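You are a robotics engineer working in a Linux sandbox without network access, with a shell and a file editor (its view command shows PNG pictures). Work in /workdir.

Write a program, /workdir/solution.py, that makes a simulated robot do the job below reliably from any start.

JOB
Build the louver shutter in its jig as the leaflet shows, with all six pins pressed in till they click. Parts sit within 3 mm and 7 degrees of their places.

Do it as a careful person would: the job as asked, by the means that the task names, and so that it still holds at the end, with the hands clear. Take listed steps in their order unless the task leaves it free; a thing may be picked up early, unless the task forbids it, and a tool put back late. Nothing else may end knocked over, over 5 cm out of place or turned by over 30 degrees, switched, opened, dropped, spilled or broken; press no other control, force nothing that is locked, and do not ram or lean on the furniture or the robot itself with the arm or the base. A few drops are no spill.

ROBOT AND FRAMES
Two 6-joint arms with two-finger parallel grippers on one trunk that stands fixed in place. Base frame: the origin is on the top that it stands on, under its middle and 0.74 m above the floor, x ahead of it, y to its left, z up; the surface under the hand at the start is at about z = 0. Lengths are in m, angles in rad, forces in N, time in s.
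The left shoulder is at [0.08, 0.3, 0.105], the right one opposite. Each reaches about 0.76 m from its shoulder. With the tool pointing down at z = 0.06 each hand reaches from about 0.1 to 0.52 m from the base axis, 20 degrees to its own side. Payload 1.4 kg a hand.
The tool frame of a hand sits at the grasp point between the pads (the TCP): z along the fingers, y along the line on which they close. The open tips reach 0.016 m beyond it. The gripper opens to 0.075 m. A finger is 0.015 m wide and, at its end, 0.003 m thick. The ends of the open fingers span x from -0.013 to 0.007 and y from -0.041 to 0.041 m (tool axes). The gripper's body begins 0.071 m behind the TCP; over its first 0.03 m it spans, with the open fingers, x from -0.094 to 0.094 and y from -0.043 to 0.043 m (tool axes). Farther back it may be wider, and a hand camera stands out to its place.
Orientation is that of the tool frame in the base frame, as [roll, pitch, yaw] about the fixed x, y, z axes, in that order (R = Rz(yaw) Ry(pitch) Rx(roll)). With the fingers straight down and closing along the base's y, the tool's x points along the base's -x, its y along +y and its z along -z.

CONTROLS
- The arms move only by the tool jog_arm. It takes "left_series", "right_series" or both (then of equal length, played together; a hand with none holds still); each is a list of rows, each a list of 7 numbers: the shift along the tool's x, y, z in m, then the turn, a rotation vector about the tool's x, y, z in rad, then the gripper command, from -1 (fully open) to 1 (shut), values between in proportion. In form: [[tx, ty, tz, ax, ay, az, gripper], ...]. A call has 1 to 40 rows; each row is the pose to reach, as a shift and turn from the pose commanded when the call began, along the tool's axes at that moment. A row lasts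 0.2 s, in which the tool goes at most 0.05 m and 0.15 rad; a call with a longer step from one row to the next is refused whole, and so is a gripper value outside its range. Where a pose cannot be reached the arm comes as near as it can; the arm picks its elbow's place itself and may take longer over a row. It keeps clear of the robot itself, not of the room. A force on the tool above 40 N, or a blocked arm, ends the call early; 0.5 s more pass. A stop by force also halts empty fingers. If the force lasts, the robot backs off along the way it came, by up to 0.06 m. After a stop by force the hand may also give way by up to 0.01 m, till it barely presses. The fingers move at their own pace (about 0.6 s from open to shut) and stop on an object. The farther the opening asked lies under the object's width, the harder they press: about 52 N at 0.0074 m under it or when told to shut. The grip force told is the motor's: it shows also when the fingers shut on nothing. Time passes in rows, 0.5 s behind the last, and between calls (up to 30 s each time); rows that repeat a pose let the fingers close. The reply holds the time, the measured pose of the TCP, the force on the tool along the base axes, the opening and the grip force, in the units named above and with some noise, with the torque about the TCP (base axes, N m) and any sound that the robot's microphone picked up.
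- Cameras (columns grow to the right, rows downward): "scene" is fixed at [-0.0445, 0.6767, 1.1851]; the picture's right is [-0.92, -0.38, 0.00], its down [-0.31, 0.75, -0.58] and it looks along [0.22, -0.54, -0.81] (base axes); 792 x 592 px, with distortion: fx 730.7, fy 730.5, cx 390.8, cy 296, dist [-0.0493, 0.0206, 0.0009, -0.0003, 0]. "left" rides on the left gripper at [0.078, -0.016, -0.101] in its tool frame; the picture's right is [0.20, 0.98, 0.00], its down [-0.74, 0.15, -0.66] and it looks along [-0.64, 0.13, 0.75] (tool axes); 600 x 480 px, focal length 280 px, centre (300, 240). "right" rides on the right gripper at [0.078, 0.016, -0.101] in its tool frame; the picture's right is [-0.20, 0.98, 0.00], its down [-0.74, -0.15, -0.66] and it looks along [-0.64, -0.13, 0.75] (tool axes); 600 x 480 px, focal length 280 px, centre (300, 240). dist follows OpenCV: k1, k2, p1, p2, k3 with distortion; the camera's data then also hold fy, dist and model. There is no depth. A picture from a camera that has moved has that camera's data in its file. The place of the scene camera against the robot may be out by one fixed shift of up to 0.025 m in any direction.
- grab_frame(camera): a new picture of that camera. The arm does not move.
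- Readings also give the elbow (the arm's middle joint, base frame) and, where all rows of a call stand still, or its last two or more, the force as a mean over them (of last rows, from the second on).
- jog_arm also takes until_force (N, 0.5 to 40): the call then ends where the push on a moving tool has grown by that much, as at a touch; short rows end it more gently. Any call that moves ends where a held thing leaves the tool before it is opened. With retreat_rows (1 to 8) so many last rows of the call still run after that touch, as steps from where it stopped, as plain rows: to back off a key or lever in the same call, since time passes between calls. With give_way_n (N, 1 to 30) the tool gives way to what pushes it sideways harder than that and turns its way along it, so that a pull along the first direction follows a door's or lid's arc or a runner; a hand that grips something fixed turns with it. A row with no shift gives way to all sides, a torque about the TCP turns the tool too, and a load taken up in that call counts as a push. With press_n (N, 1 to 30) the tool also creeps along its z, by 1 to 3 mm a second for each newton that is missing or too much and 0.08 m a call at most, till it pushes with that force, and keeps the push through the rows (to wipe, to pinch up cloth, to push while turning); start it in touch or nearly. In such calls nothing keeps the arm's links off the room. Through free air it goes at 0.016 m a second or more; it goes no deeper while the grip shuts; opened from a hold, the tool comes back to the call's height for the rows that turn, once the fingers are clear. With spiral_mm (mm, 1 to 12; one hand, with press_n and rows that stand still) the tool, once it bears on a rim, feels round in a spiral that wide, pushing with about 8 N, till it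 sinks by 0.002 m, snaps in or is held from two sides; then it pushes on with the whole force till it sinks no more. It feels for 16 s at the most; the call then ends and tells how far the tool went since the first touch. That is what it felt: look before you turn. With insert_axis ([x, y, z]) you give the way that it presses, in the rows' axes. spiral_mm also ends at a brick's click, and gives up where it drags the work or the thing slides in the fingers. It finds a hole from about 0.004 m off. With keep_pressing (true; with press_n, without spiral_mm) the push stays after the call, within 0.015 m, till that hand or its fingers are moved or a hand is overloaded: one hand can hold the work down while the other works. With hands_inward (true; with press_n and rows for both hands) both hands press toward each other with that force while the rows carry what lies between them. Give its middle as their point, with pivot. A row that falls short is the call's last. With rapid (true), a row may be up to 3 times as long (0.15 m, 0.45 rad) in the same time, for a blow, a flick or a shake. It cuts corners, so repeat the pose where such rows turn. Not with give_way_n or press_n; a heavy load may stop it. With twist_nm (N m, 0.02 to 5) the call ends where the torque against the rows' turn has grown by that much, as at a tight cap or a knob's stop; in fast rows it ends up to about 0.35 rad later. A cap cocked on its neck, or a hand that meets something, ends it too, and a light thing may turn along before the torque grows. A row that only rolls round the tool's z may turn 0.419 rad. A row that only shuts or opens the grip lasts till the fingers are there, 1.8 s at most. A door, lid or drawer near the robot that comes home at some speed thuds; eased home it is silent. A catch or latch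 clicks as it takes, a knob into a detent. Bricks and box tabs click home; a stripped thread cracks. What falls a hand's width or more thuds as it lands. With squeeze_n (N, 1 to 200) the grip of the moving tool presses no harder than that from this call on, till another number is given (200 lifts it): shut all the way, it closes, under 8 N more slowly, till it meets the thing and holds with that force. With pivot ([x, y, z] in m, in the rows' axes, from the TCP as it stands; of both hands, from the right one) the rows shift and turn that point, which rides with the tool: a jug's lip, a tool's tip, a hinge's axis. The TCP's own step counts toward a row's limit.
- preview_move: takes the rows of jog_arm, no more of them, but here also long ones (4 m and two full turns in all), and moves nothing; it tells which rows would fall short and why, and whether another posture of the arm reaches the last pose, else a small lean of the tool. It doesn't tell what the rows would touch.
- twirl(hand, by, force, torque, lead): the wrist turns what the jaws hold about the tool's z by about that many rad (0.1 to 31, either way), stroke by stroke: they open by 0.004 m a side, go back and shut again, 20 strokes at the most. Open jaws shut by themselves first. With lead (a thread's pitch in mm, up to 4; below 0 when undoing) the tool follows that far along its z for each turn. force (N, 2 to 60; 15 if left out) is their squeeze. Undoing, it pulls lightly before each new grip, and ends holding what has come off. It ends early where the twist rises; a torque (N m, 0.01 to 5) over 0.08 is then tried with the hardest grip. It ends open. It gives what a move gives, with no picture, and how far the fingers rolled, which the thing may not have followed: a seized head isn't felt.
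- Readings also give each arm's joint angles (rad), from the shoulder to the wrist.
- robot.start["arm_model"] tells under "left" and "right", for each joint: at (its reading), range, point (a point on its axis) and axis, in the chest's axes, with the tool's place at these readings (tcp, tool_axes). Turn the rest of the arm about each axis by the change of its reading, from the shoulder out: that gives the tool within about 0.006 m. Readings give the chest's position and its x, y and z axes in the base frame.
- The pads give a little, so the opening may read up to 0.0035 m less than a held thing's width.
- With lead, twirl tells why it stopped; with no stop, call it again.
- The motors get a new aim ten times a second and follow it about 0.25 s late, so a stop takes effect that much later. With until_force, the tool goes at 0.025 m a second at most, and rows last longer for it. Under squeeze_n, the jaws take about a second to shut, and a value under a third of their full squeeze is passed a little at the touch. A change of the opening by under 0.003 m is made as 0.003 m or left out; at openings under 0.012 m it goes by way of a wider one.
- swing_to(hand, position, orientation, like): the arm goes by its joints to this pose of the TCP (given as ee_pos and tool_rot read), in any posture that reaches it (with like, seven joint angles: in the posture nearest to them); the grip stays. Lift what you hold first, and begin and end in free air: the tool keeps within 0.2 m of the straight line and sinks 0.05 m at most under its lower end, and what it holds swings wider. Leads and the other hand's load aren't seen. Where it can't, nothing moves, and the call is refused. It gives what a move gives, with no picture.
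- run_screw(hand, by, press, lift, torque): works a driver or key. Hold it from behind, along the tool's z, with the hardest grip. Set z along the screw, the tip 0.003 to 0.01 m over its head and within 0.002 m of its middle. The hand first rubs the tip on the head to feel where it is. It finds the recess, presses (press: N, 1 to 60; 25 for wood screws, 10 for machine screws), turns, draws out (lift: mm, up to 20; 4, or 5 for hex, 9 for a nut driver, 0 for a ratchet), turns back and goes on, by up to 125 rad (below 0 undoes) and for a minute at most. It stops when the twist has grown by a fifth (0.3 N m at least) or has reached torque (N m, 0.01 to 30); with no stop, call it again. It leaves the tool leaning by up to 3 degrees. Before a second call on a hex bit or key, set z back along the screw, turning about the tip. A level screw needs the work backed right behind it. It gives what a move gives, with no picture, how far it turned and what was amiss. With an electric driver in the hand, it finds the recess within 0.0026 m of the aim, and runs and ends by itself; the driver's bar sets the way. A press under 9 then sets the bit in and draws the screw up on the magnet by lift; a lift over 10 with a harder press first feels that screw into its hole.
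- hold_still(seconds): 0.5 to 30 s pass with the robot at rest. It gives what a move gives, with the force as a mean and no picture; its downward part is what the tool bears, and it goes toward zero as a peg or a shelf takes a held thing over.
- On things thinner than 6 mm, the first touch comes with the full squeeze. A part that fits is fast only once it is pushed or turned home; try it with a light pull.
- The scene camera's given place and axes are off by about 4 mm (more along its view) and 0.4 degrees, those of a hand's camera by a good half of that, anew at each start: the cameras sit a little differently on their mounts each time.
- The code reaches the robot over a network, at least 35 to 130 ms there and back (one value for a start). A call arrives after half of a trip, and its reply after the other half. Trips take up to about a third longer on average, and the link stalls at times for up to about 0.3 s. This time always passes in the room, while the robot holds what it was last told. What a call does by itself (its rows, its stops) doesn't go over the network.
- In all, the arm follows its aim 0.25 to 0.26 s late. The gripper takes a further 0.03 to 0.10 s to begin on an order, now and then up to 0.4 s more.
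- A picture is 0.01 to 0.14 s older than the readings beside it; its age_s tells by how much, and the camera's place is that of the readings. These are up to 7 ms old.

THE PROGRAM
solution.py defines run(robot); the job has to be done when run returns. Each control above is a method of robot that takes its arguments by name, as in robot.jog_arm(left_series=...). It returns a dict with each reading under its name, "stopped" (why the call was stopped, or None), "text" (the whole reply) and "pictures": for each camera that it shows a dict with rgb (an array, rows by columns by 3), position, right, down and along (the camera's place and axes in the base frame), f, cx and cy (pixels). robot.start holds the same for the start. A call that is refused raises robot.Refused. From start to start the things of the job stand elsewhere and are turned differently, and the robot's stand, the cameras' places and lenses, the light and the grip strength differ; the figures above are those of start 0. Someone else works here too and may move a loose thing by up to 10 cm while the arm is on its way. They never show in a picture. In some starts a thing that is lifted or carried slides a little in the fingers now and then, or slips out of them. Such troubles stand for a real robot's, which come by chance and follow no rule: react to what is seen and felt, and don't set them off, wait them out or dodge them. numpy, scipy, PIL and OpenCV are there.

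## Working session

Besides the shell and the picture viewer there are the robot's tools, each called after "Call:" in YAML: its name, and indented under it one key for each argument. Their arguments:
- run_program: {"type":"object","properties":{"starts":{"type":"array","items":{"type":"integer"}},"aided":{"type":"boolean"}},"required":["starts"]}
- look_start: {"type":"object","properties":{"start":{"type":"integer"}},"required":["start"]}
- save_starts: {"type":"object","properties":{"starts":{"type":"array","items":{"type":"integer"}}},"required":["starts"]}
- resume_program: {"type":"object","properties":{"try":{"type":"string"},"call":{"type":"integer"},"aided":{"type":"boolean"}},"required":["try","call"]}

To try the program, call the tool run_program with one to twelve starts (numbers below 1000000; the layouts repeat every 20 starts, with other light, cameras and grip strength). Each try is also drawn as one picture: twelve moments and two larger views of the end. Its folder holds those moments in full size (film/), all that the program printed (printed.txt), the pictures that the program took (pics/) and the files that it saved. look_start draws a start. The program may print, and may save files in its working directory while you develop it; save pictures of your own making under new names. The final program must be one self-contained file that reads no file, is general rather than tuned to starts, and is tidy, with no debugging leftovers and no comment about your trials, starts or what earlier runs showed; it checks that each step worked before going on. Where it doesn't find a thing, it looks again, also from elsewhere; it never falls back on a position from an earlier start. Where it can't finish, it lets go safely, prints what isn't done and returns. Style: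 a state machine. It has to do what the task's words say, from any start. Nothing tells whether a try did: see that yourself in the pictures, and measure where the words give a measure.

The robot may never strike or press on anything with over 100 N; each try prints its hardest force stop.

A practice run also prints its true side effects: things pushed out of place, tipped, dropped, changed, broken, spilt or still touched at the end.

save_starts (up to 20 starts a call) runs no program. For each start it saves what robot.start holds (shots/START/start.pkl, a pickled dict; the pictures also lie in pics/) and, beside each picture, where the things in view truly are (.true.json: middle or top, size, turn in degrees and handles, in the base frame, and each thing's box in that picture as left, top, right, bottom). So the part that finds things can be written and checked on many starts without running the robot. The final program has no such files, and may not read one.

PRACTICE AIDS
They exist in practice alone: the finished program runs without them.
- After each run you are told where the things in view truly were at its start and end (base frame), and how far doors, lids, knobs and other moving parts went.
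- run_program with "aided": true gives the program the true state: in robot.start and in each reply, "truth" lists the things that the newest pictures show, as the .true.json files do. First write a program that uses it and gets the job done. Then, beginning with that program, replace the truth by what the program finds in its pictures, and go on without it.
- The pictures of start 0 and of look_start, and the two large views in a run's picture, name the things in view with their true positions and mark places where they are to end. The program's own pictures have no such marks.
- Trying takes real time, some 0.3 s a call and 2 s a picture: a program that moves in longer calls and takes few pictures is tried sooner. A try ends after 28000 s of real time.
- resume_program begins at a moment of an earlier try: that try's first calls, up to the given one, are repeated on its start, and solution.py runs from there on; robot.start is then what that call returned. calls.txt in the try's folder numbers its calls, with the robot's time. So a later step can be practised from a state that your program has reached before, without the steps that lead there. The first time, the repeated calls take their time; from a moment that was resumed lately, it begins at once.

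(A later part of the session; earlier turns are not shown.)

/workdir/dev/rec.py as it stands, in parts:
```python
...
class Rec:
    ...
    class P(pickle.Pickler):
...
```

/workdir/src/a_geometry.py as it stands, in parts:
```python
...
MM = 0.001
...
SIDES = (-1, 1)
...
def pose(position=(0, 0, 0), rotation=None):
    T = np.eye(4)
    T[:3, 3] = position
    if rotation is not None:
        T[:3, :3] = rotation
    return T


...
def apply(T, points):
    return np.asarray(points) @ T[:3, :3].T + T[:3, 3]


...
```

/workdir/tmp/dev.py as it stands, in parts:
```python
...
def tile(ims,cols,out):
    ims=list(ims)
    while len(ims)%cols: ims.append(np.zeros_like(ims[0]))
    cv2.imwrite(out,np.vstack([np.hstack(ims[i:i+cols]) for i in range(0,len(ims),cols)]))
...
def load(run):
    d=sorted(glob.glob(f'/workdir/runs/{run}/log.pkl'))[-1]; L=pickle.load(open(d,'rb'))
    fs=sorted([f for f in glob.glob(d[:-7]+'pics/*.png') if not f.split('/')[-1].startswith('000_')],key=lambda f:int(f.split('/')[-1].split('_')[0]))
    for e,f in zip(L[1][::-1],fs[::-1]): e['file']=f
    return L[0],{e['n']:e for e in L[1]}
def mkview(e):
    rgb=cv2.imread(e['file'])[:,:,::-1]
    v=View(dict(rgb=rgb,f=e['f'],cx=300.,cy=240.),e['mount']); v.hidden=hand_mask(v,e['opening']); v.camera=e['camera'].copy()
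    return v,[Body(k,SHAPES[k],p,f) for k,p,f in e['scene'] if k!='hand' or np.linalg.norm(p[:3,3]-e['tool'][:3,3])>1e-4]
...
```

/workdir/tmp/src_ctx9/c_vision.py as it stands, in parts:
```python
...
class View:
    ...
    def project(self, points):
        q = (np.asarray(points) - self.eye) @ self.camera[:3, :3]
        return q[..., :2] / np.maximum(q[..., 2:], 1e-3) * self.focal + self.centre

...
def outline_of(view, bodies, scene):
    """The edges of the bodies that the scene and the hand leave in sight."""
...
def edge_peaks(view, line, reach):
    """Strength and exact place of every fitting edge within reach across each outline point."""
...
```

View /workdir/tmp/a.png

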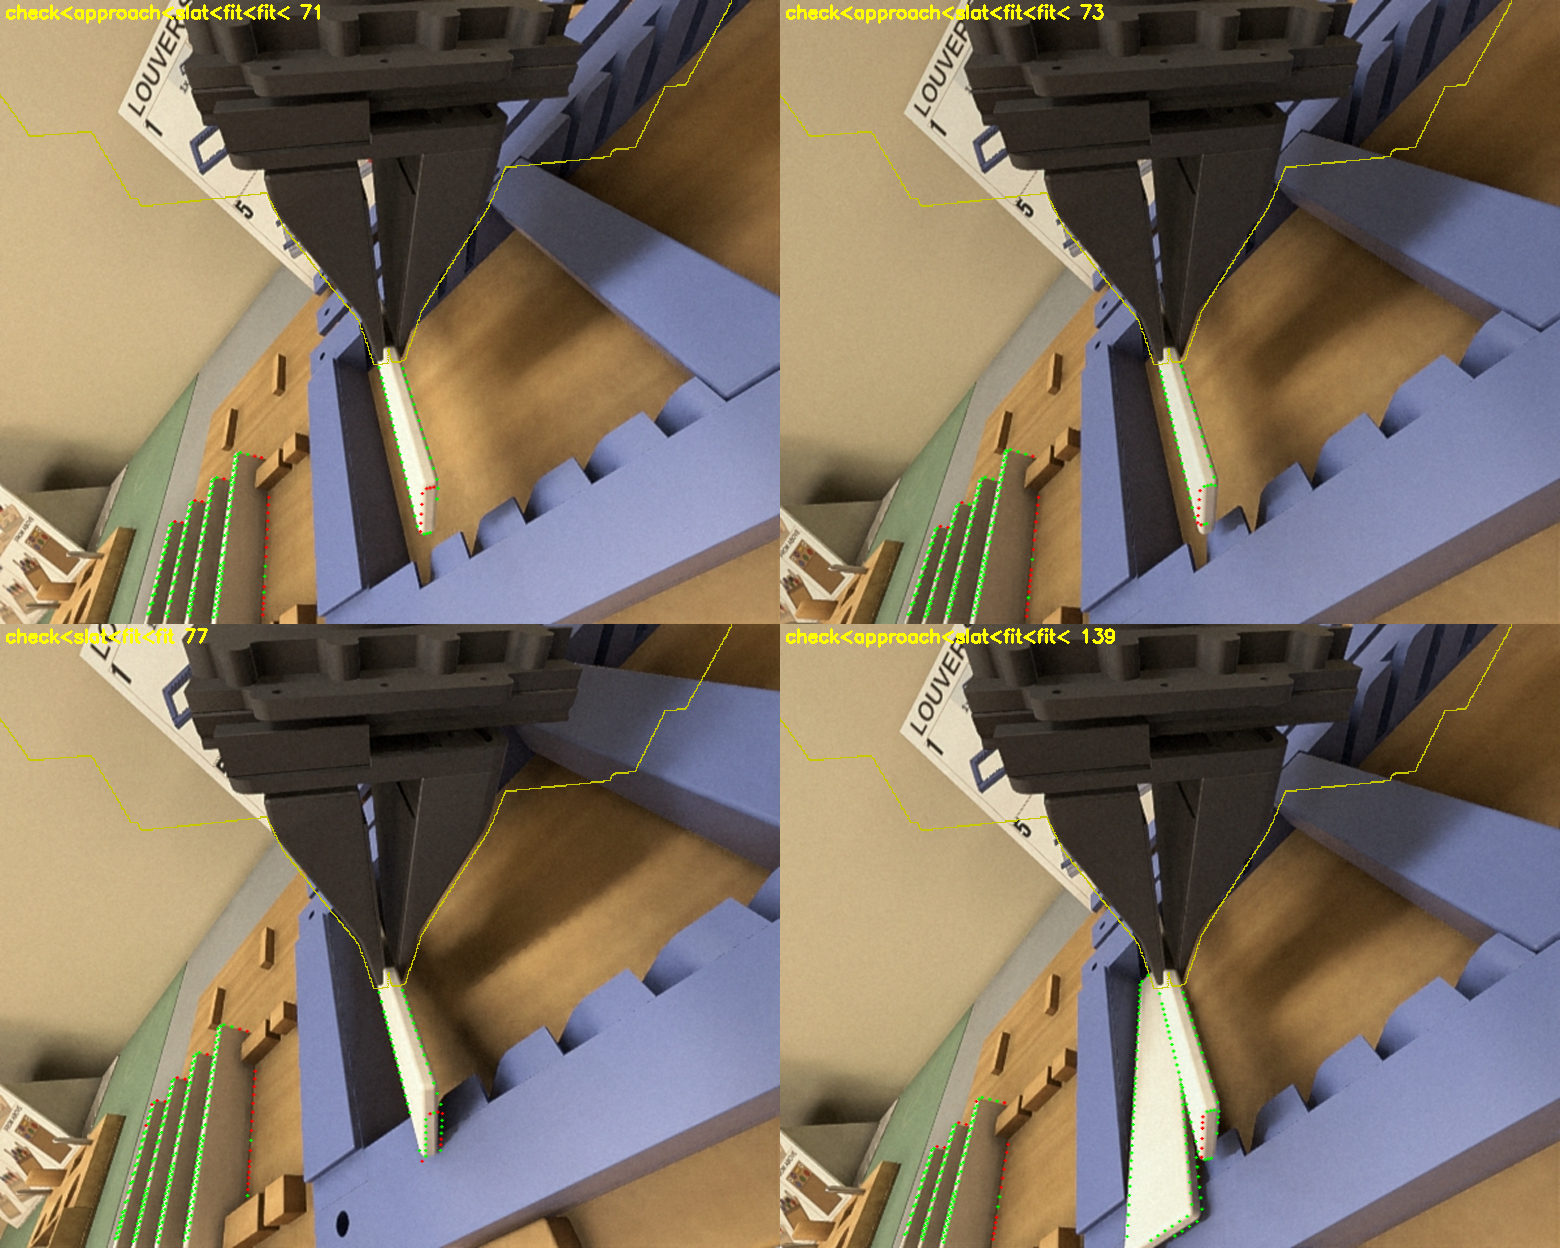

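```bash
cd /workdir; sed -n 1,330p src/c_vision.py
```

```text
# ---------------------------------------------------------------- pictures

class View:
    """A picture with the pose of its camera and the mask of what the own hand hides."""

    def __init__(self, picture, camera, hidden=None):
        self.rgb = picture["rgb"].astype(np.float32)
        self.focal, self.centre = picture["f"], np.array([picture["cx"], picture["cy"]])
        self.size = np.array(self.rgb.shape[1::-1])
        self.camera, self.oriented = camera, False
        self.hidden = np.zeros(self.rgb.shape[:2], bool) if hidden is None else hidden

    @property
    def eye(self):
        return self.camera[:3, 3]

    def project(self, points):
        q = (np.asarray(points) - self.eye) @ self.camera[:3, :3]
        return q[..., :2] / np.maximum(q[..., 2:], 1e-3) * self.focal + self.centre

    def rays(self, pixels):
        q = (np.asarray(pixels) - self.centre) / self.focal
        return unit(np.concatenate([q, np.ones_like(q[..., :1])], -1) @ self.camera[:3, :3].T)

    def on_level(self, pixels, height):
        rays = self.rays(pixels)
        return self.eye + rays * (height - self.eye[2]) / np.minimum(rays[..., 2:], -1e-3)

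    def shows(self, pixels, border=4):
        inside = np.all((pixels >= border) & (pixels < self.size - 1 - border), axis=-1)
        cells = np.clip(pixels + 0.5, 0, self.size - 1).astype(int)
        return inside & ~self.hidden[cells[..., 1], cells[..., 0]]

    def sample(self, image, pixels):
        grid = np.asarray(pixels, np.float32)
        return cv2.remap(image, grid[..., 0], grid[..., 1], cv2.INTER_LINEAR, borderMode=cv2.BORDER_REPLICATE)

    def motion_of(self, points, normals, pivot):
        """Pixels that points travel along picture normals for a shift, and a turn about pivot."""
        q = (points - self.eye) @ self.camera[:3, :3]
        slope = np.c_[normals, -np.sum(normals * q[:, :2], 1) / q[:, 2]] * self.focal / q[:, 2:]
        slope = slope @ self.camera[:3, :3].T
        return np.c_[slope, np.cross(points - pivot, slope)]


def crossing(low, high, rate):
    a, b = low[:, None] * rate, high[:, None] * rate
    return np.minimum(a, b).max(0), np.maximum(a, b).min(0)


def cast(eye, rays, bodies):
    """Range and material of what each ray meets first; the table is behind everything."""
    reach = np.where(rays[:, 2] < -1e-3, -eye[2] / np.minimum(rays[:, 2], -1e-3), 9.0)
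    material = np.full(len(rays), GREY)
    for body in bodies:
        origin = (eye - body.pose[:3, 3]) @ body.pose[:3, :3]
        local = rays @ body.pose[:3, :3]
        rate = (1 / np.where(np.abs(local) < 1e-9, 1e-9, local)).T
        boxes = body.shape.boxes - origin
        enter, leave = crossing(boxes.min((0, 1)), boxes.max((0, 1)), rate)
        near = np.flatnonzero((enter < leave) & (leave > 0) & (enter < reach))
        rate = rate[:, near]
        for low, high in boxes if len(near) else ():
            enter, leave = crossing(low, high, rate)
            hit = (enter < leave) & (enter > 0) & (enter < reach[near])
            reach[near[hit]], material[near[hit]] = enter[hit], body.shape.material
    return reach, material


class Outline:
    """Edge points that a view should show: where, which way is across, and what changes there.

    bluer and brighter tell the sign of the change along the normal (0: not known); where either
    is set, any change will do. The few points on a plank's ends and holes are worth more than the rest."""

    def __init__(self, view, points, directions, inward):
        self.points, self.pixels = points, view.project(points)
        along = unit(view.project(points + 1e-4 * directions) - self.pixels)
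        self.normals = np.c_[-along[:, 1], along[:, 0]]
        side = np.sum((view.project(points + 1e-4 * inward) - self.pixels) * self.normals, 1)
        self.normals[side > 0] *= -1
        self.bluer, self.brighter = np.zeros(len(points)), -np.ones(len(points))
        self.either, self.worth = np.zeros(len(points), bool), np.ones(len(points))

    def keep(self, chosen):
        for name, value in vars(self).items():
            setattr(self, name, value[chosen])
        return self


def outline_of(view, bodies, scene):
    """The edges of the bodies that the scene and the hand leave in sight."""
    rows = np.concatenate([np.concatenate([apply(b.pose, b.shape.edges[:, :1]), b.shape.edges[:, 1:4] @ b.pose[:3, :3].T,
                                           b.shape.edges[:, 4:]], 1) for b in bodies])
    own, rounding = np.repeat([(b.shape.material, b.shape.rounding) for b in bodies], [len(b.shape.edges) for b in bodies], 0).T
    points, directions, first, second, extras = rows.transpose(1, 0, 2)
    sight = unit(view.eye - points)
    facing = np.c_[np.sum(first * sight, 1), np.sum(second * sight, 1)]
    pixels = view.project(points)
    spacing = np.linalg.norm(view.project(points + extras[:, 2:] * directions) - pixels, axis=1)
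    stride = np.ceil(np.where(extras[:, 2] < 2 * MM, 1.5, 4) / np.maximum(spacing, 0.1))
    chosen = np.flatnonzero((facing.max(1) > np.where(own == CREAM, 0.03, 0.1)) & view.shows(pixels) & (extras[:, 1] % stride == 0) & (spacing > 0.7))
    points, directions, first, second, extras, facing, own = (
        a[chosen] for a in (points, directions, first, second, extras, facing, own))
    crease = facing.min(1) > (0.045 if bodies[0].shape is STRIP else 0)         # a thin side seen edge-on doesn't show
    swap = np.where(crease, second[:, 2] > first[:, 2], facing[:, 1] > facing[:, 0]) & (extras[:, 0] == 0)
    face, other = np.where(swap[:, None], second, first), np.where(swap[:, None], first, second)
    across = unit(np.cross(directions, sight[chosen]))
    bulge = np.where(crease[:, None], unit(first + second), across * np.sign(np.sum(across * (first + second), 1, keepdims=True)))
    points = points + (rounding[chosen] * (extras[:, 0] == 0))[:, None] * (bulge - first - second)
    line = Outline(view, points, directions, -other)
    probes = np.concatenate([line.pixels + step * line.normals for step in (0, -2, 2)])
    reach, material = (a.reshape(3, -1) for a in cast(view.eye, view.rays(probes), scene))
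    distance = np.linalg.norm(points - view.eye, axis=1)
    clear = (reach[0] > distance - 2.5 * MM) & ((material[1] == own) | (reach[1] > distance + 3 * MM))
    clear &= (reach[2] > distance - 10 * MM) | (material[2] == own)
    line.bluer = np.where(crease | (extras[:, 0] > 0), 0, np.sign(material[2] - own))
    lit = face[:, 2] - np.where(crease, other[:, 2], 0) > 0.3
    pale = (own == CREAM) & (material[2] == GREY)
    line.bluer[pale] = 0
    line.brighter = np.where((line.bluer == 0) | (own == CREAM), -1.0, 0.0)
    if bodies[0].aloft:
        line.either = (~crease | (np.abs(directions @ bodies[0].pose[:3, 0]) < 0.5)) & ((material[2] == own) | (material[2] == GREY) | (reach[2] > 0.35) | crease)
        lit &= face[:, 2] > 0.85
    if not bodies[0].fixed:
        line.worth[np.abs(directions @ bodies[0].pose[:3, 0]) < 0.5] = 3 if bodies[0].shape is SLAT else 1.5
        line.worth[extras[:, 0] > 0] = 2.5
    covered = (extras[:, 0] > 0) & (material[2] == CREAM) & (own != CREAM)
    covered |= clearance(points + 2 * MM * (face - other), [body for body in scene if body.kind == "strip"]) < 0
    return line.keep(clear & ~covered & ((line.bluer != 0) | lit | (pale & ~crease) | line.either))


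def silhouette_of(view, body, scene):
    """The outer contour of a turned part, as far as it is in sight."""
    hulls = [apply(body.pose, hull) for hull in body.shape.hulls]
    flat = [view.project(hull).astype(np.float32) for hull in hulls]
    orders = [cv2.convexHull(pixels, returnPoints=False)[:, 0] for pixels in flat]
    rows = []
    for k, (hull, pixels, order) in enumerate(zip(hulls, flat, orders)):
        loop, other = np.r_[order, order[0]], flat[1 - k][orders[1 - k]]
        run = np.r_[0, np.cumsum(np.linalg.norm(np.diff(pixels[loop], axis=0), axis=1))]
        stops = np.linspace(0, run[-1], int(np.clip(run[-1] / 2, 12, 60)), endpoint=False)
        here, ahead, behind = (np.transpose([np.interp(stops + step, run, c, period=run[-1]) for c in hull[loop].T]) for step in (0, 1, -1))
        outside = [cv2.pointPolygonTest(other, tuple(pixel), True) < -1 for pixel in view.project(here)]
        rows.append(np.stack([here, unit(ahead - behind), unit(hull.mean(0) - here)], 1)[outside])
    line = Outline(view, *np.concatenate(rows).transpose(1, 0, 2))
    probes = np.concatenate([line.pixels, line.pixels + 2 * line.normals])
    reach, material = (a.reshape(2, -1) for a in cast(view.eye, view.rays(probes), scene))
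    line.bluer = np.sign(material[1] - CREAM)
    line.either[:] = body.aloft
    return line.keep(view.shows(line.pixels) & (reach[0] > np.linalg.norm(line.points - view.eye, axis=1) - 3 * MM))


def edge_peaks(view, line, reach):
    """Strength and exact place of every fitting edge within reach across each outline point."""
    steps = np.arange(-reach - 2, reach + 3)
    across = line.pixels[:, None] + steps[:, None] * line.normals[:, None]
    along = np.c_[line.normals[:, 1], -line.normals[:, 0]][:, None]
    colour = sum(view.sample(view.rgb, across + s * along) for s in (-1.2, 0, 1.2)) / 3
    change = colour[:, 2:] - colour[:, :-2]
    size = np.linalg.norm(change, axis=2)
    tone = np.log(colour + 8)
    tone = tone[:, 2:] - tone[:, :-2]
    blue, bright = tone[..., 2] - tone[..., 0], tone.mean(2)
    fits = np.maximum(1.5 * blue * line.bluer[:, None], bright * line.brighter[:, None])
    fits[line.either] = np.maximum(1.5 * np.abs(blue), np.abs(bright))[line.either] - 0.01
    before, here, after = size[:, :-2], size[:, 1:-1], size[:, 2:]
    fits = np.maximum(fits[:, 1:-1] - 0.025, 0)
    strength = fits / (fits + 0.08) * (here >= before) * (here > after) * view.shows(across[:, 2:-2], 1)
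    return strength, steps[2:-2] + 0.5 * (before - after) / np.minimum(before - 2 * here + after, -1e-6)


def best_guess(strength, motion, covariance, start, random):
    """The motion within the covariance that brings most outline points onto edges."""
    reach = strength.shape[1] // 2
    some = random.permutation(len(strength))[:350]
    root = np.linalg.cholesky(covariance + 1e-14 * np.eye(6))
    slopes = motion[some] @ root
    width = np.sqrt(np.mean(np.sum(slopes ** 2, 1)))
    best = np.linalg.solve(root, start)[None]
    scale = 1.3
    while True:
        blur = max(0.3 * width * scale, 0.9)
        table = maximum_filter1d(strength[some], 1 + 2 * int(blur / 2), axis=1)
        table = np.minimum(gaussian_filter1d(table, blur, axis=1) * 2.5 * blur / (1 + 2 * int(blur / 2)), 1)
        table = np.pad(table, ((0, 0), (1, 1)))
        trials = np.concatenate([best, best[random.integers(len(best), size=2500)] + scale * random.normal(size=(2500, 6))])
        cells = np.clip(np.rint(trials @ slopes.T) + reach + 1, 0, 2 * reach + 2).astype(int)
        score = table[np.arange(len(some)), cells].mean(1) - 0.004 * np.sum(trials ** 2, 1)
        best = trials[np.argsort(-score)[:25]]
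        if width * scale < 1.5:
            return root @ best[0]
        scale *= 0.55


def settle_on(strength, offsets, motion, covariance, bias, delta):
    """Robust least squares from a guess; gives the motion, its information and the points' weights."""
    prior = np.linalg.inv(covariance)
    rows = np.arange(len(strength))
    for width in (2.0, 1.5, 1.0, 0.8, 0.8):
        liking = strength * np.exp(-0.5 * ((offsets - (motion @ delta)[:, None]) / (1.5 * width)) ** 2)
        chosen = liking.argmax(1)
        found = offsets[rows, chosen]
        weight = strength[rows, chosen] / (1 + ((found - motion @ delta) / width) ** 2) ** 2
        information = motion.T @ (motion * weight[:, None])
        delta = np.linalg.solve(information + prior, motion.T @ (weight * found) - prior @ bias)
    return delta, information, weight


class Match:
    """Result of laying an outline on a picture."""

    def __init__(self, motion=None, information=None, weight=np.zeros(0), line=None):
        self.motion = np.eye(4) if motion is None else motion
        self.information = np.zeros((6, 6)) if information is None else information
        self.weight, self.line = weight, line
        self.count = int(np.sum(weight > 0.15))
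        self.share = self.count / max(len(weight), 1)
        self.merit = -np.inf if line is None else line.worth @ (np.minimum(weight / 0.25, 2) - 1)


def align(view, trace, covariance, pivot):
    """The rigid motion that brings an outline onto the picture; trace(motion) draws the outline."""
    random = np.random.default_rng(0)
    total, match = np.zeros(6), Match()
    for stage in range(3):
        line = trace(about(pivot, total))
        if len(line.points) < 6:
            return Match()
        motion = view.motion_of(line.points, line.normals, pivot + total[:3])
        width = np.percentile(np.sqrt(np.sum(motion @ covariance * motion, 1)), 85)
        searching = stage == 0 or stage == 1 and width > 8
        reach = int(np.clip(3 * width / (1 + 3 * stage), 5, 70)) if searching else 4
        strength, offsets = edge_peaks(view, line, reach)
        delta = best_guess(strength, motion, covariance / (1 + 15 * stage), np.zeros(6), random) if searching else np.zeros(6)
        delta, information, weight = settle_on(strength, offsets, motion, covariance, total, delta)
        total = np.r_[total[:3] + delta[:3], turn_of(turn(delta[3:]) @ turn(total[3:]))]
        match = Match(about(pivot, total), information, weight, line)
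    return match


def moved(bodies, motion):
    copies = [copy(body) for body in bodies]
    for body in copies:
        body.pose = motion @ body.pose
    return copies


def locate_camera(view, landmarks, others, carried, covariance):
    """Corrects the view's camera by the landmarks; what is carried rides with the camera."""
    start, eye = view.camera, view.eye.copy()

    def trace(motion):
        view.camera = inverse(motion) @ start
        line = outline_of(view, landmarks, landmarks + others + moved(carried, inverse(motion)))
        line.points = apply(motion, line.points)
        view.camera = start
        return line

    match = align(view, trace, covariance, eye)
    view.camera = inverse(match.motion) @ start
    return match


def locate_body(view, body, others, covariance, pivot=None):
    """Finds a body near its believed pose; the match's motion takes it to where it is."""
    def search(start, covariance):
        def trace(motion):
            shown = moved([body], motion @ start)
            return silhouette_of(view, shown[0], others) if body.shape.hulls else outline_of(view, shown, shown + others)

        match = align(view, trace, covariance, apply(start, body.pose[:3, 3] if pivot is None else pivot))
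        match.motion = match.motion @ start
        return match

    length = np.r_[body.pose[:3, 0], 0, 0, 0]
    doubt = np.sqrt(length @ covariance @ length)
    if body.shape.hulls or doubt < 3 * MM:
        return search(np.eye(4), covariance)
    # Long edges look alike all along, so places along a plank's length are tried one by one.
    lead = covariance @ length / doubt
    covariance = covariance - np.outer(lead, lead) + np.outer(length, length) * (2.5 * MM) ** 2
    steps = np.linspace(-2.2, 2.2, 1 + 2 * int(np.ceil(2.2 * doubt / 0.006)))
    matches = [search(pose(step * doubt * length[:3]), covariance) for step in steps]
    return matches[np.argmax([match.merit - step ** 2 for match, step in zip(matches, steps)])]


def locate_mount(picture, nominal, opening):
    """Pose of a hand's camera in the tool frame, from the outline of the open fingers."""
    view = View(picture, nominal)
    rows = []
    for side in SIDES:
        corners = FINGER_OUTLINE * (1, side, 1) + side * opening / MM / 2 * Y
        core = np.array([0, side * (opening / MM / 2 + 3), -20])
        for a, b in zip(corners, corners[1:]):
            count = max(int(np.linalg.norm(b - a) / 2), 2)
            rows += [(p * MM, unit(b - a), unit(core - p)) for p in np.linspace(a, b, count + 2)[1:-1]]
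    points, directions, inward = np.array(rows).transpose(1, 0, 2)

    def trace(motion):
        line = Outline(view, apply(motion, points), directions, inward)
        line.brighter[:] = 1
        return line

    match = align(view, trace, spread(2.5, 0.2), view.eye)
    return inverse(match.motion) @ nominal, match


def blueness(rgb):
    return np.log((rgb[..., 2] + 8) / (rgb[..., 0] + 8))


def jig_guesses(view, bodies, count=4):
    """The likeliest poses of the jig in the view's frame, by the pattern of its colours from above."""
    cell, half, level = 8 * MM, 100, 25 * MM
    grid = (np.indices((2 * half, 2 * half)).reshape(2, -1).T - half) * cell
    material = cast(30 * Z, unit(np.c_[grid, np.full(len(grid), -30.0)]), bodies)[1]
    plan = np.array([-0.8, -0.1, 0, 0.7], np.float32)[material].reshape(2 * half, -1)
    plan = cv2.GaussianBlur(plan, None, 1.2)
    pixels = np.array(list(product(range(8, view.size[0], 14), range(8, view.size[1], 14))), float)
    ground = view.on_level(pixels, level)[:, :2]
    near = view.shows(pixels) & (np.linalg.norm(ground - view.eye[:2], axis=1) < 0.3)
    seen = blueness(view.sample(cv2.blur(view.rgb, (5, 5)), pixels[None, near])[0])
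    seen, ground = unit(seen - seen.mean()), ground[near]
    origins = np.array(list(product(np.arange(0.18, 0.4, 0.01), np.arange(-0.25, 0.25, 0.01))))
    guesses = []
    for yaw in np.arange(-24, 25, 4) * DEG:
        cells = np.rint((ground - origins[:, None]) @ turn(yaw * Z)[:2, :2] / cell).astype(int) + half
```

```bash
cd /workdir/tmp; export OMP_NUM_THREADS=1; cat > r6.py <<'E'
import re,glob,numpy as np
for run in sorted(glob.glob('/workdir/runs/02[36]_*')):
    tag=None; big=[]; M=[]
    for l in open(run+'/log.txt'):
        m=re.match(r'(\d+) +(\w) (\S+) orient',l)
        if m: tag=m[2]+' '+m[3]
        m=re.match(r'(\d+) +slat held (\w+) (.*) \[(.*?)\]',l)
        if m and tag.startswith('r check'):
            g=list(map(float,m[4].split())); mer=[float(x.split()[2]) for x in m[3].split(' / ')]; M.append(max(mer))
            if m[2]!='ok' or abs(g[0])>2 or abs(g[4])>2: big.append('%s%s(%.0f,%.0f°;%s)'%(m[1],'' if m[2]=='ok' else 'F',g[0],g[4],'/'.join('%.0f'%x for x in mer)))
    print(run[-11:],len(M),'merit %.0f [%.0f..%.0f]'%(np.median(M),min(M),max(M)),' '.join(big))
E
python3 r6.py; cat sb.py | head -50
```

```text
023_start20 33 merit 32 [20..54] 164(-1,-2°;25/26) 169(2,0°;30/32) 204(-3,-4°;8/25) 209(3,4°;11/42) 214(2,-2°;33/30) 283(3,-5°;14/26)
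023_start21 30 merit 36 [24..60] 98(2,-1°;13/24)
023_start23 33 merit 32 [23..52] 165(1,-2°;32/31) 204(-3,-4°;13/30) 209(3,4°;14/28)
023_start24 30 merit 34 [22..49] 283(0,-7°;17/30)
023_start25 30 merit 34 [16..45] 96(0,-2°;15/24) 220(3,-1°;32/34)
023_start26 33 merit 33 [11..52] 166(-2,-3°;16/19) 203(-3,-4°;14/29)
023_start27 30 merit 38 [27..53] 
023_start28 30 merit 38 [15..61] 104(-1,-2°;35/37)
023_start30 30 merit 34 [18..51] 
023_start33 30 merit 37 [26..53] 
023_start34 33 merit 35 [18..55] 102(2,-0°;34/33) 160(-1,-3°;12/22) 165(3,-2°;23/31)
023_start38 30 merit 32 [22..61] 209(0,-2°;24/29)
026_start22 33 merit 35 [23..46] 239(-2,-3°;15/28) 246(2,3°;26/46)
026_start29 30 merit 36 [18..50] 162(-2,-2°;34/39)
026_start31 30 merit 33 [22..52] 
026_start32 30 merit 34 [25..54] 138(-2,-2°;35/36)
026_start35 30 merit 38 [12..47] 105(2,0°;37/37)
026_start36 33 merit 35 [23..53] 117(3,-0°;37/30) 215(4,5°;12/36) 219(-5,-11°;-6/27) 224(1,-6°;11/23)
026_start37 28 merit 20 [-2..39] 73(-3,-3°;10/24) 77(7,8°;9/39) 84(-3,11°;-15/17) 142(2,8°;-2/26) 153(-0,5°;15/5) 163(-0,4°;6/-1) 174F(-0,-0°;-8/-2) 174F(-0,0°;7) 192(3,-1°;12/29) 195(-3,1°;8/28) 198(3,3°;-5/23) 203(-3,-0°;7/37) 208(1,3°;19/4) 215(4,-1°;12/33) 218(0,4°;-5/3)
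026_start39 30 merit 38 [26..44] 
026_start40 36 merit 39 [21..52] 267(-1,-5°;15/30) 274(1,3°;33/41) 280(9,11°;14/43) 286(-9,-8°;40/52)
026_start45 36 merit 32 [17..44] 210(-3,-4°;11/29) 215(3,4°;19/37) 221(2,-4°;14/29) 226(-3,-3°;17/31) 251(3,-0°;25/32)
026_start46 30 merit 35 [19..57] 
026_start53 30 merit 38 [18..59] 81(3,-0°;32/32) 174(3,-1°;36/42)
# held strip benchmark: random slides, recover the same pose?
from dev import *
rng=np.random.default_rng(1)
class A: pass
errs=[]
for d in sorted(glob.glob('/workdir/runs/023_*'))[int(sys.argv[1])::2]:
    run=d.split('/')[-1]; V=load(run)[1]; k=0
    for n,e in V.items():
        v,S=None,None
        P=[p for kk,p,_ in e['scene'] if kk=='strip' and np.linalg.norm(p[:3,3]-e['tool'][:3,3])<0.06]
        if not P or not 0.028<e['opening']<0.033: continue
        k+=1
        if k>7: break
        v,S=mkview(e); st=min((b for b in S if b.kind=='strip'),key=lambda b:np.linalg.norm(b.pose[:3,3]-e['tool'][:3,3])); st.aloft=True
        a=A(); a.tool=e['tool']; a.held=st; a.hand=Body('hand',hand_shape(31),e['tool']); a.scene=S+[a.hand]; a.play=1.3; a.hold=lambda b,h:None
        p0=st.pose; out=[]
        for t in range(4):
            sl=np.zeros(6) if t==0 else np.r_[rng.normal()*5*MM*p0[:3,0]+rng.normal()*1.5*MM*p0[:3,2],rng.normal()*2*DEG*p0[:3,1]]
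            st.pose=about(e['tool'][:3,3],sl)@p0; a.play=1.3
            ok=check_held(a,v); g=md(gap(np.eye(4),inverse(p0)@st.pose)); out.append('%s%.1f,%.1f,%.1f'%('' if ok else 'X',g[0],g[2],g[4]))
        print(run[4:],n,e['h'][0],e['tag'][:14],'  '.join(out),flush=True)
```

```bash
cd /workdir/tmp; export OMP_NUM_THREADS=1; cat > z1.py <<'E'
from dev import *
# z1.py cols run:calls ... zoom on the near end of the held slat, with the recorded fit
ims=[]
for a in sys.argv[2:]:
    run,ns=a.split(':'); V=load(run)[1]
    for n in map(int,ns.split(',')):
        e=V[n]; v,S=mkview(e); P=min((b for b in S if b.kind=='slat'),key=lambda b:np.linalg.norm(b.pose[:3,3]-e['tool'][:3,3])); P.aloft=True
        end=min((apply(P.pose,s*76*MM*X) for s in SIDES),key=lambda p:np.linalg.norm(p-v.eye)); c=v.project(end).astype(int)+(0,12)
        line=outline_of(v,[P],S); w=edge_peaks(v,line,1)[0].max(1); sc=4
        H,W=45,30; c=np.clip(c,(W,H),v.size-(W,H)-1)
        im=cv2.resize(v.rgb[c[1]-H:c[1]+H,c[0]-W:c[0]+W,::-1].astype(np.uint8),None,fx=sc,fy=sc,interpolation=cv2.INTER_CUBIC)
        for p,k in zip(line.pixels,w): cv2.circle(im,tuple(int(x) for x in ((p-c+(W,H)+.5)*sc-.5)*8),9,(0,200,0) if k>0.15 else (0,0,255),-1,cv2.LINE_AA,3)
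        im=im[::-1,::-1].copy(); cv2.putText(im,'%s:%d'%(run[-2:],n),(3,14),0,0.5,(0,255,255),1); ims.append(im)
tile(ims,int(sys.argv[1]),'a.png')
E
rm -f a.png; python3 z1.py 5 026_start37:71,73,77,84,134 026_start29:72,74,77 026_start46:71,73 2>&1 | tail -1; grep "slat held" ../runs/026_start29/log.txt | head -6;  grep "slat held" ../runs/026_start46/log.txt | head -6
```

```text
KeyError: 72
51       slat held ok 57 1.00 68 / 57 1.00 68 [-0.2 -0.1 -0.3 0.2 -0.4 0.1]
53       slat held ok 33 0.79 27 / 35 0.78 29 [0.1 -0.0 -0.1 0.1 -0.2 0.0]
66       slat held ok 26 0.67 20 / 31 0.82 24 [-0.6 0.1 -0.1 0.1 -1.4 0.2]
68       slat held ok 29 0.74 20 / 31 0.82 25 [-0.0 0.0 0.2 0.1 -0.2 0.1]
71       slat held ok 36 0.97 33 / 35 0.95 32 [-0.2 0.1 0.1 0.1 -0.5 0.0]
83       slat held ok 56 0.98 67 / 56 0.98 67 [-0.6 0.0 -0.1 -0.1 -0.5 0.0]
50       slat held ok 58 1.00 66 / 57 1.00 67 [0.1 -0.2 -0.2 0.1 -0.6 -0.0]
52       slat held ok 40 0.93 38 / 43 0.93 46 [0.0 -0.0 -0.1 0.1 -0.0 0.0]
64       slat held ok 29 0.76 23 / 32 0.84 28 [-0.8 0.0 -0.1 0.1 -1.8 0.2]
67       slat held ok 33 0.87 27 / 35 0.92 32 [-0.0 -0.0 0.1 0.2 -0.1 0.1]
70       slat held ok 34 0.94 34 / 34 0.94 35 [-0.1 0.0 0.1 0.1 -0.5 0.0]
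82       slat held ok 57 0.98 70 / 56 0.98 68 [-0.4 -0.1 -0.1 0.0 -0.6 -0.1]
```

```bash
cd /workdir/tmp; export OMP_NUM_THREADS=1; rm -f a.png; python3 z1.py 6 026_start37:71,73,77,84 026_start29:66,71 026_start45:210,215,221,226 026_start36:215,219 026_start22:239,246 026_start40:267,274,280,286 2>&1 | tail -1
```

```text
(no output)
```

View /workdir/tmp/a.png

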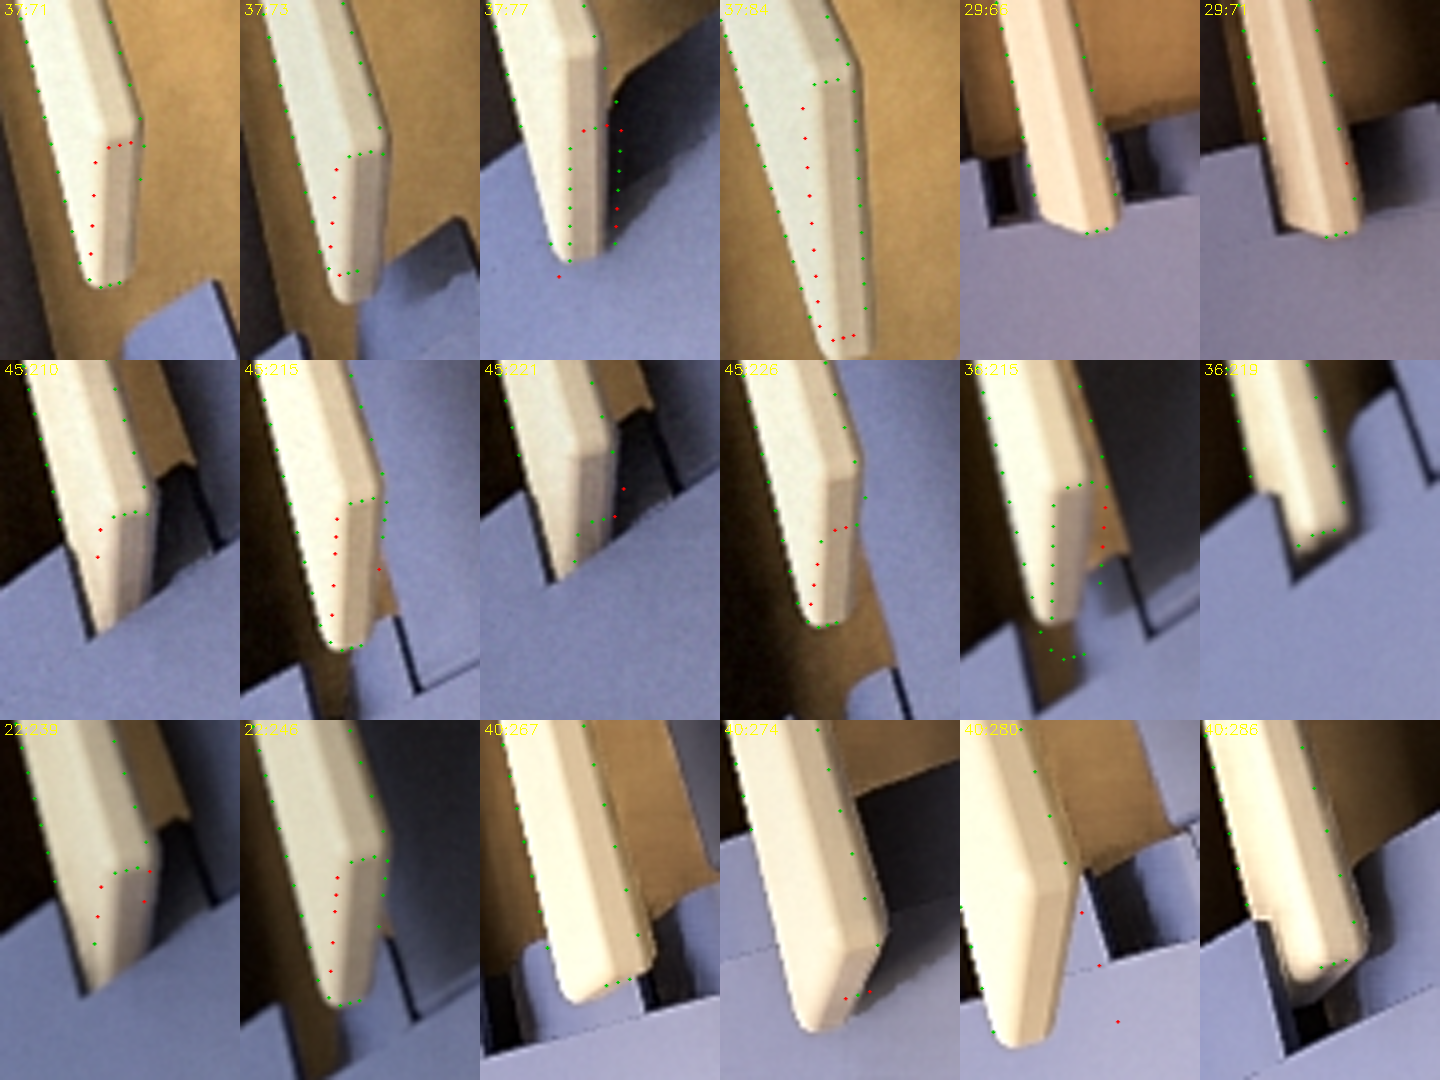

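```bash
cd /workdir; sed -n 92,175p src/a_geometry.py
```

```text
    """Fingers down, camera behind them as seen along yaw; pitch swings the fingertips ahead."""
    return turn(yaw * Z) @ turn(-pitch * Y) @ DOWN


# ---------------------------------------------------------------- solids

WOOD, CREAM, GREY, BLUE = range(4)
TINTS = np.array([0, 0.42, 0.54, 1.0])      # how much bluer than the wood each material looks


class Shape:
    """Boxes that hide things and points along edges that a camera can find (given in mm)."""

    def __init__(self, material, rounding=0.0):
        self.material, self.rounding = material, rounding * MM
        self.boxes = np.zeros((0, 2, 3))
        self.edges = np.zeros((0, 5, 3))    # point, direction, the two faces' normals, extras
        self.hulls = []                     # points all over each convex piece of a turned part

    def add_edge(self, start, end, face, other_face, recess=False, step=3.0):
        start, end = np.array(start, float), np.array(end, float)
        count = max(int(np.linalg.norm(end - start) / step), 1)
        rows = np.zeros((count, 5, 3))
        rows[:, 0] = (start + np.outer((np.arange(count) + 0.5) / count, end - start)) * MM
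        rows[:, 1:4] = unit(end - start), face, other_face
        rows[:, 4, 0], rows[:, 4, 1], rows[:, 4, 2] = recess, np.arange(count) - count // 2, step * MM
        self.edges = np.concatenate([self.edges, rows])
        return self

    def add_box(self, x, y, z, edges=True, top_only=False, step=3.0):
        span = np.sort(np.array([x, y, z], float), axis=1)
        corner = self.rounding / MM * np.array([0.7, -0.7])
        self.boxes = np.concatenate([self.boxes, span.T[None] * MM])
        for axis in range(3 if edges else 0):
            a, b = sorted(((axis + 1) % 3, (axis + 2) % 3))
            for i, j in ((0, 0), (0, 1), (1, 0), (1, 1)):
                if top_only and (b != 2 or j == 0):
                    continue
                ends = np.zeros((2, 3))
                ends[:, axis], ends[:, a], ends[:, b] = span[axis] + corner, span[a, i], span[b, j]
                self.add_edge(*ends, np.eye(3)[b] * (2 * j - 1), np.eye(3)[a] * (2 * i - 1),
                              step=min(step, np.ptp(ends[:, axis]) / 3.1))
        return self

    def add_hole(self, centre, radius, face=Z):
        for angle in np.arange(12) * np.pi / 6:
            out = np.cos(angle) * X + np.sin(angle) * Y
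            point, along = np.array(centre) + radius * out, np.cross(Z, out)
            self.add_edge(point - along, point + along, face, -out, recess=True)
        return self

    def add_turned(self, *profile):
        angles = np.arange(24) * np.pi / 12
        self.hulls.append(np.array([(r * np.cos(a), r * np.sin(a), z) for z, r in profile for a in angles]) * MM)
        heights, radii = np.transpose(profile)
        side = 0.9 * radii.max() * np.array(SIDES)
        return self.add_box(side, side, (heights.min(), heights.max()), edges=False)

    @property
    def filling(self):
        """Points all through the shape's bounds, in the order of its length."""
        low, high = self.boxes.min((0, 1)), self.boxes.max((0, 1))
        counts = 6 * int(1 + (high - low)[0] / 0.045), 3, 3
        return np.array(list(product(*map(np.linspace, low, high, counts))))

    @property
    def points(self):
        return np.concatenate([self.edges[::3, 0]] + [hull[::3] for hull in self.hulls])


class Body:
    """A shape somewhere; a fixed one serves as a landmark."""

    def __init__(self, kind, shape, place=None, fixed=False):
        self.kind, self.shape, self.fixed = kind, shape, fixed
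        self.pose = np.eye(4) if place is None else place
        self.fitted = False                 # it is in the frame and goes where that goes
        self.aloft = False                  # it is in a hand, lit from any side and with anything behind it
        self.rest = self.pose               # where it last lay
        self.strayed = False                # it has left its holder and may lie askew
        self.doubt = 0.0                    # a cost that puts it behind its like
        self.views = []                     # the pictures by which a pin was found
        self.leeway = 0.0                   # how much closer than usual the fingers may come to its neighbours
```

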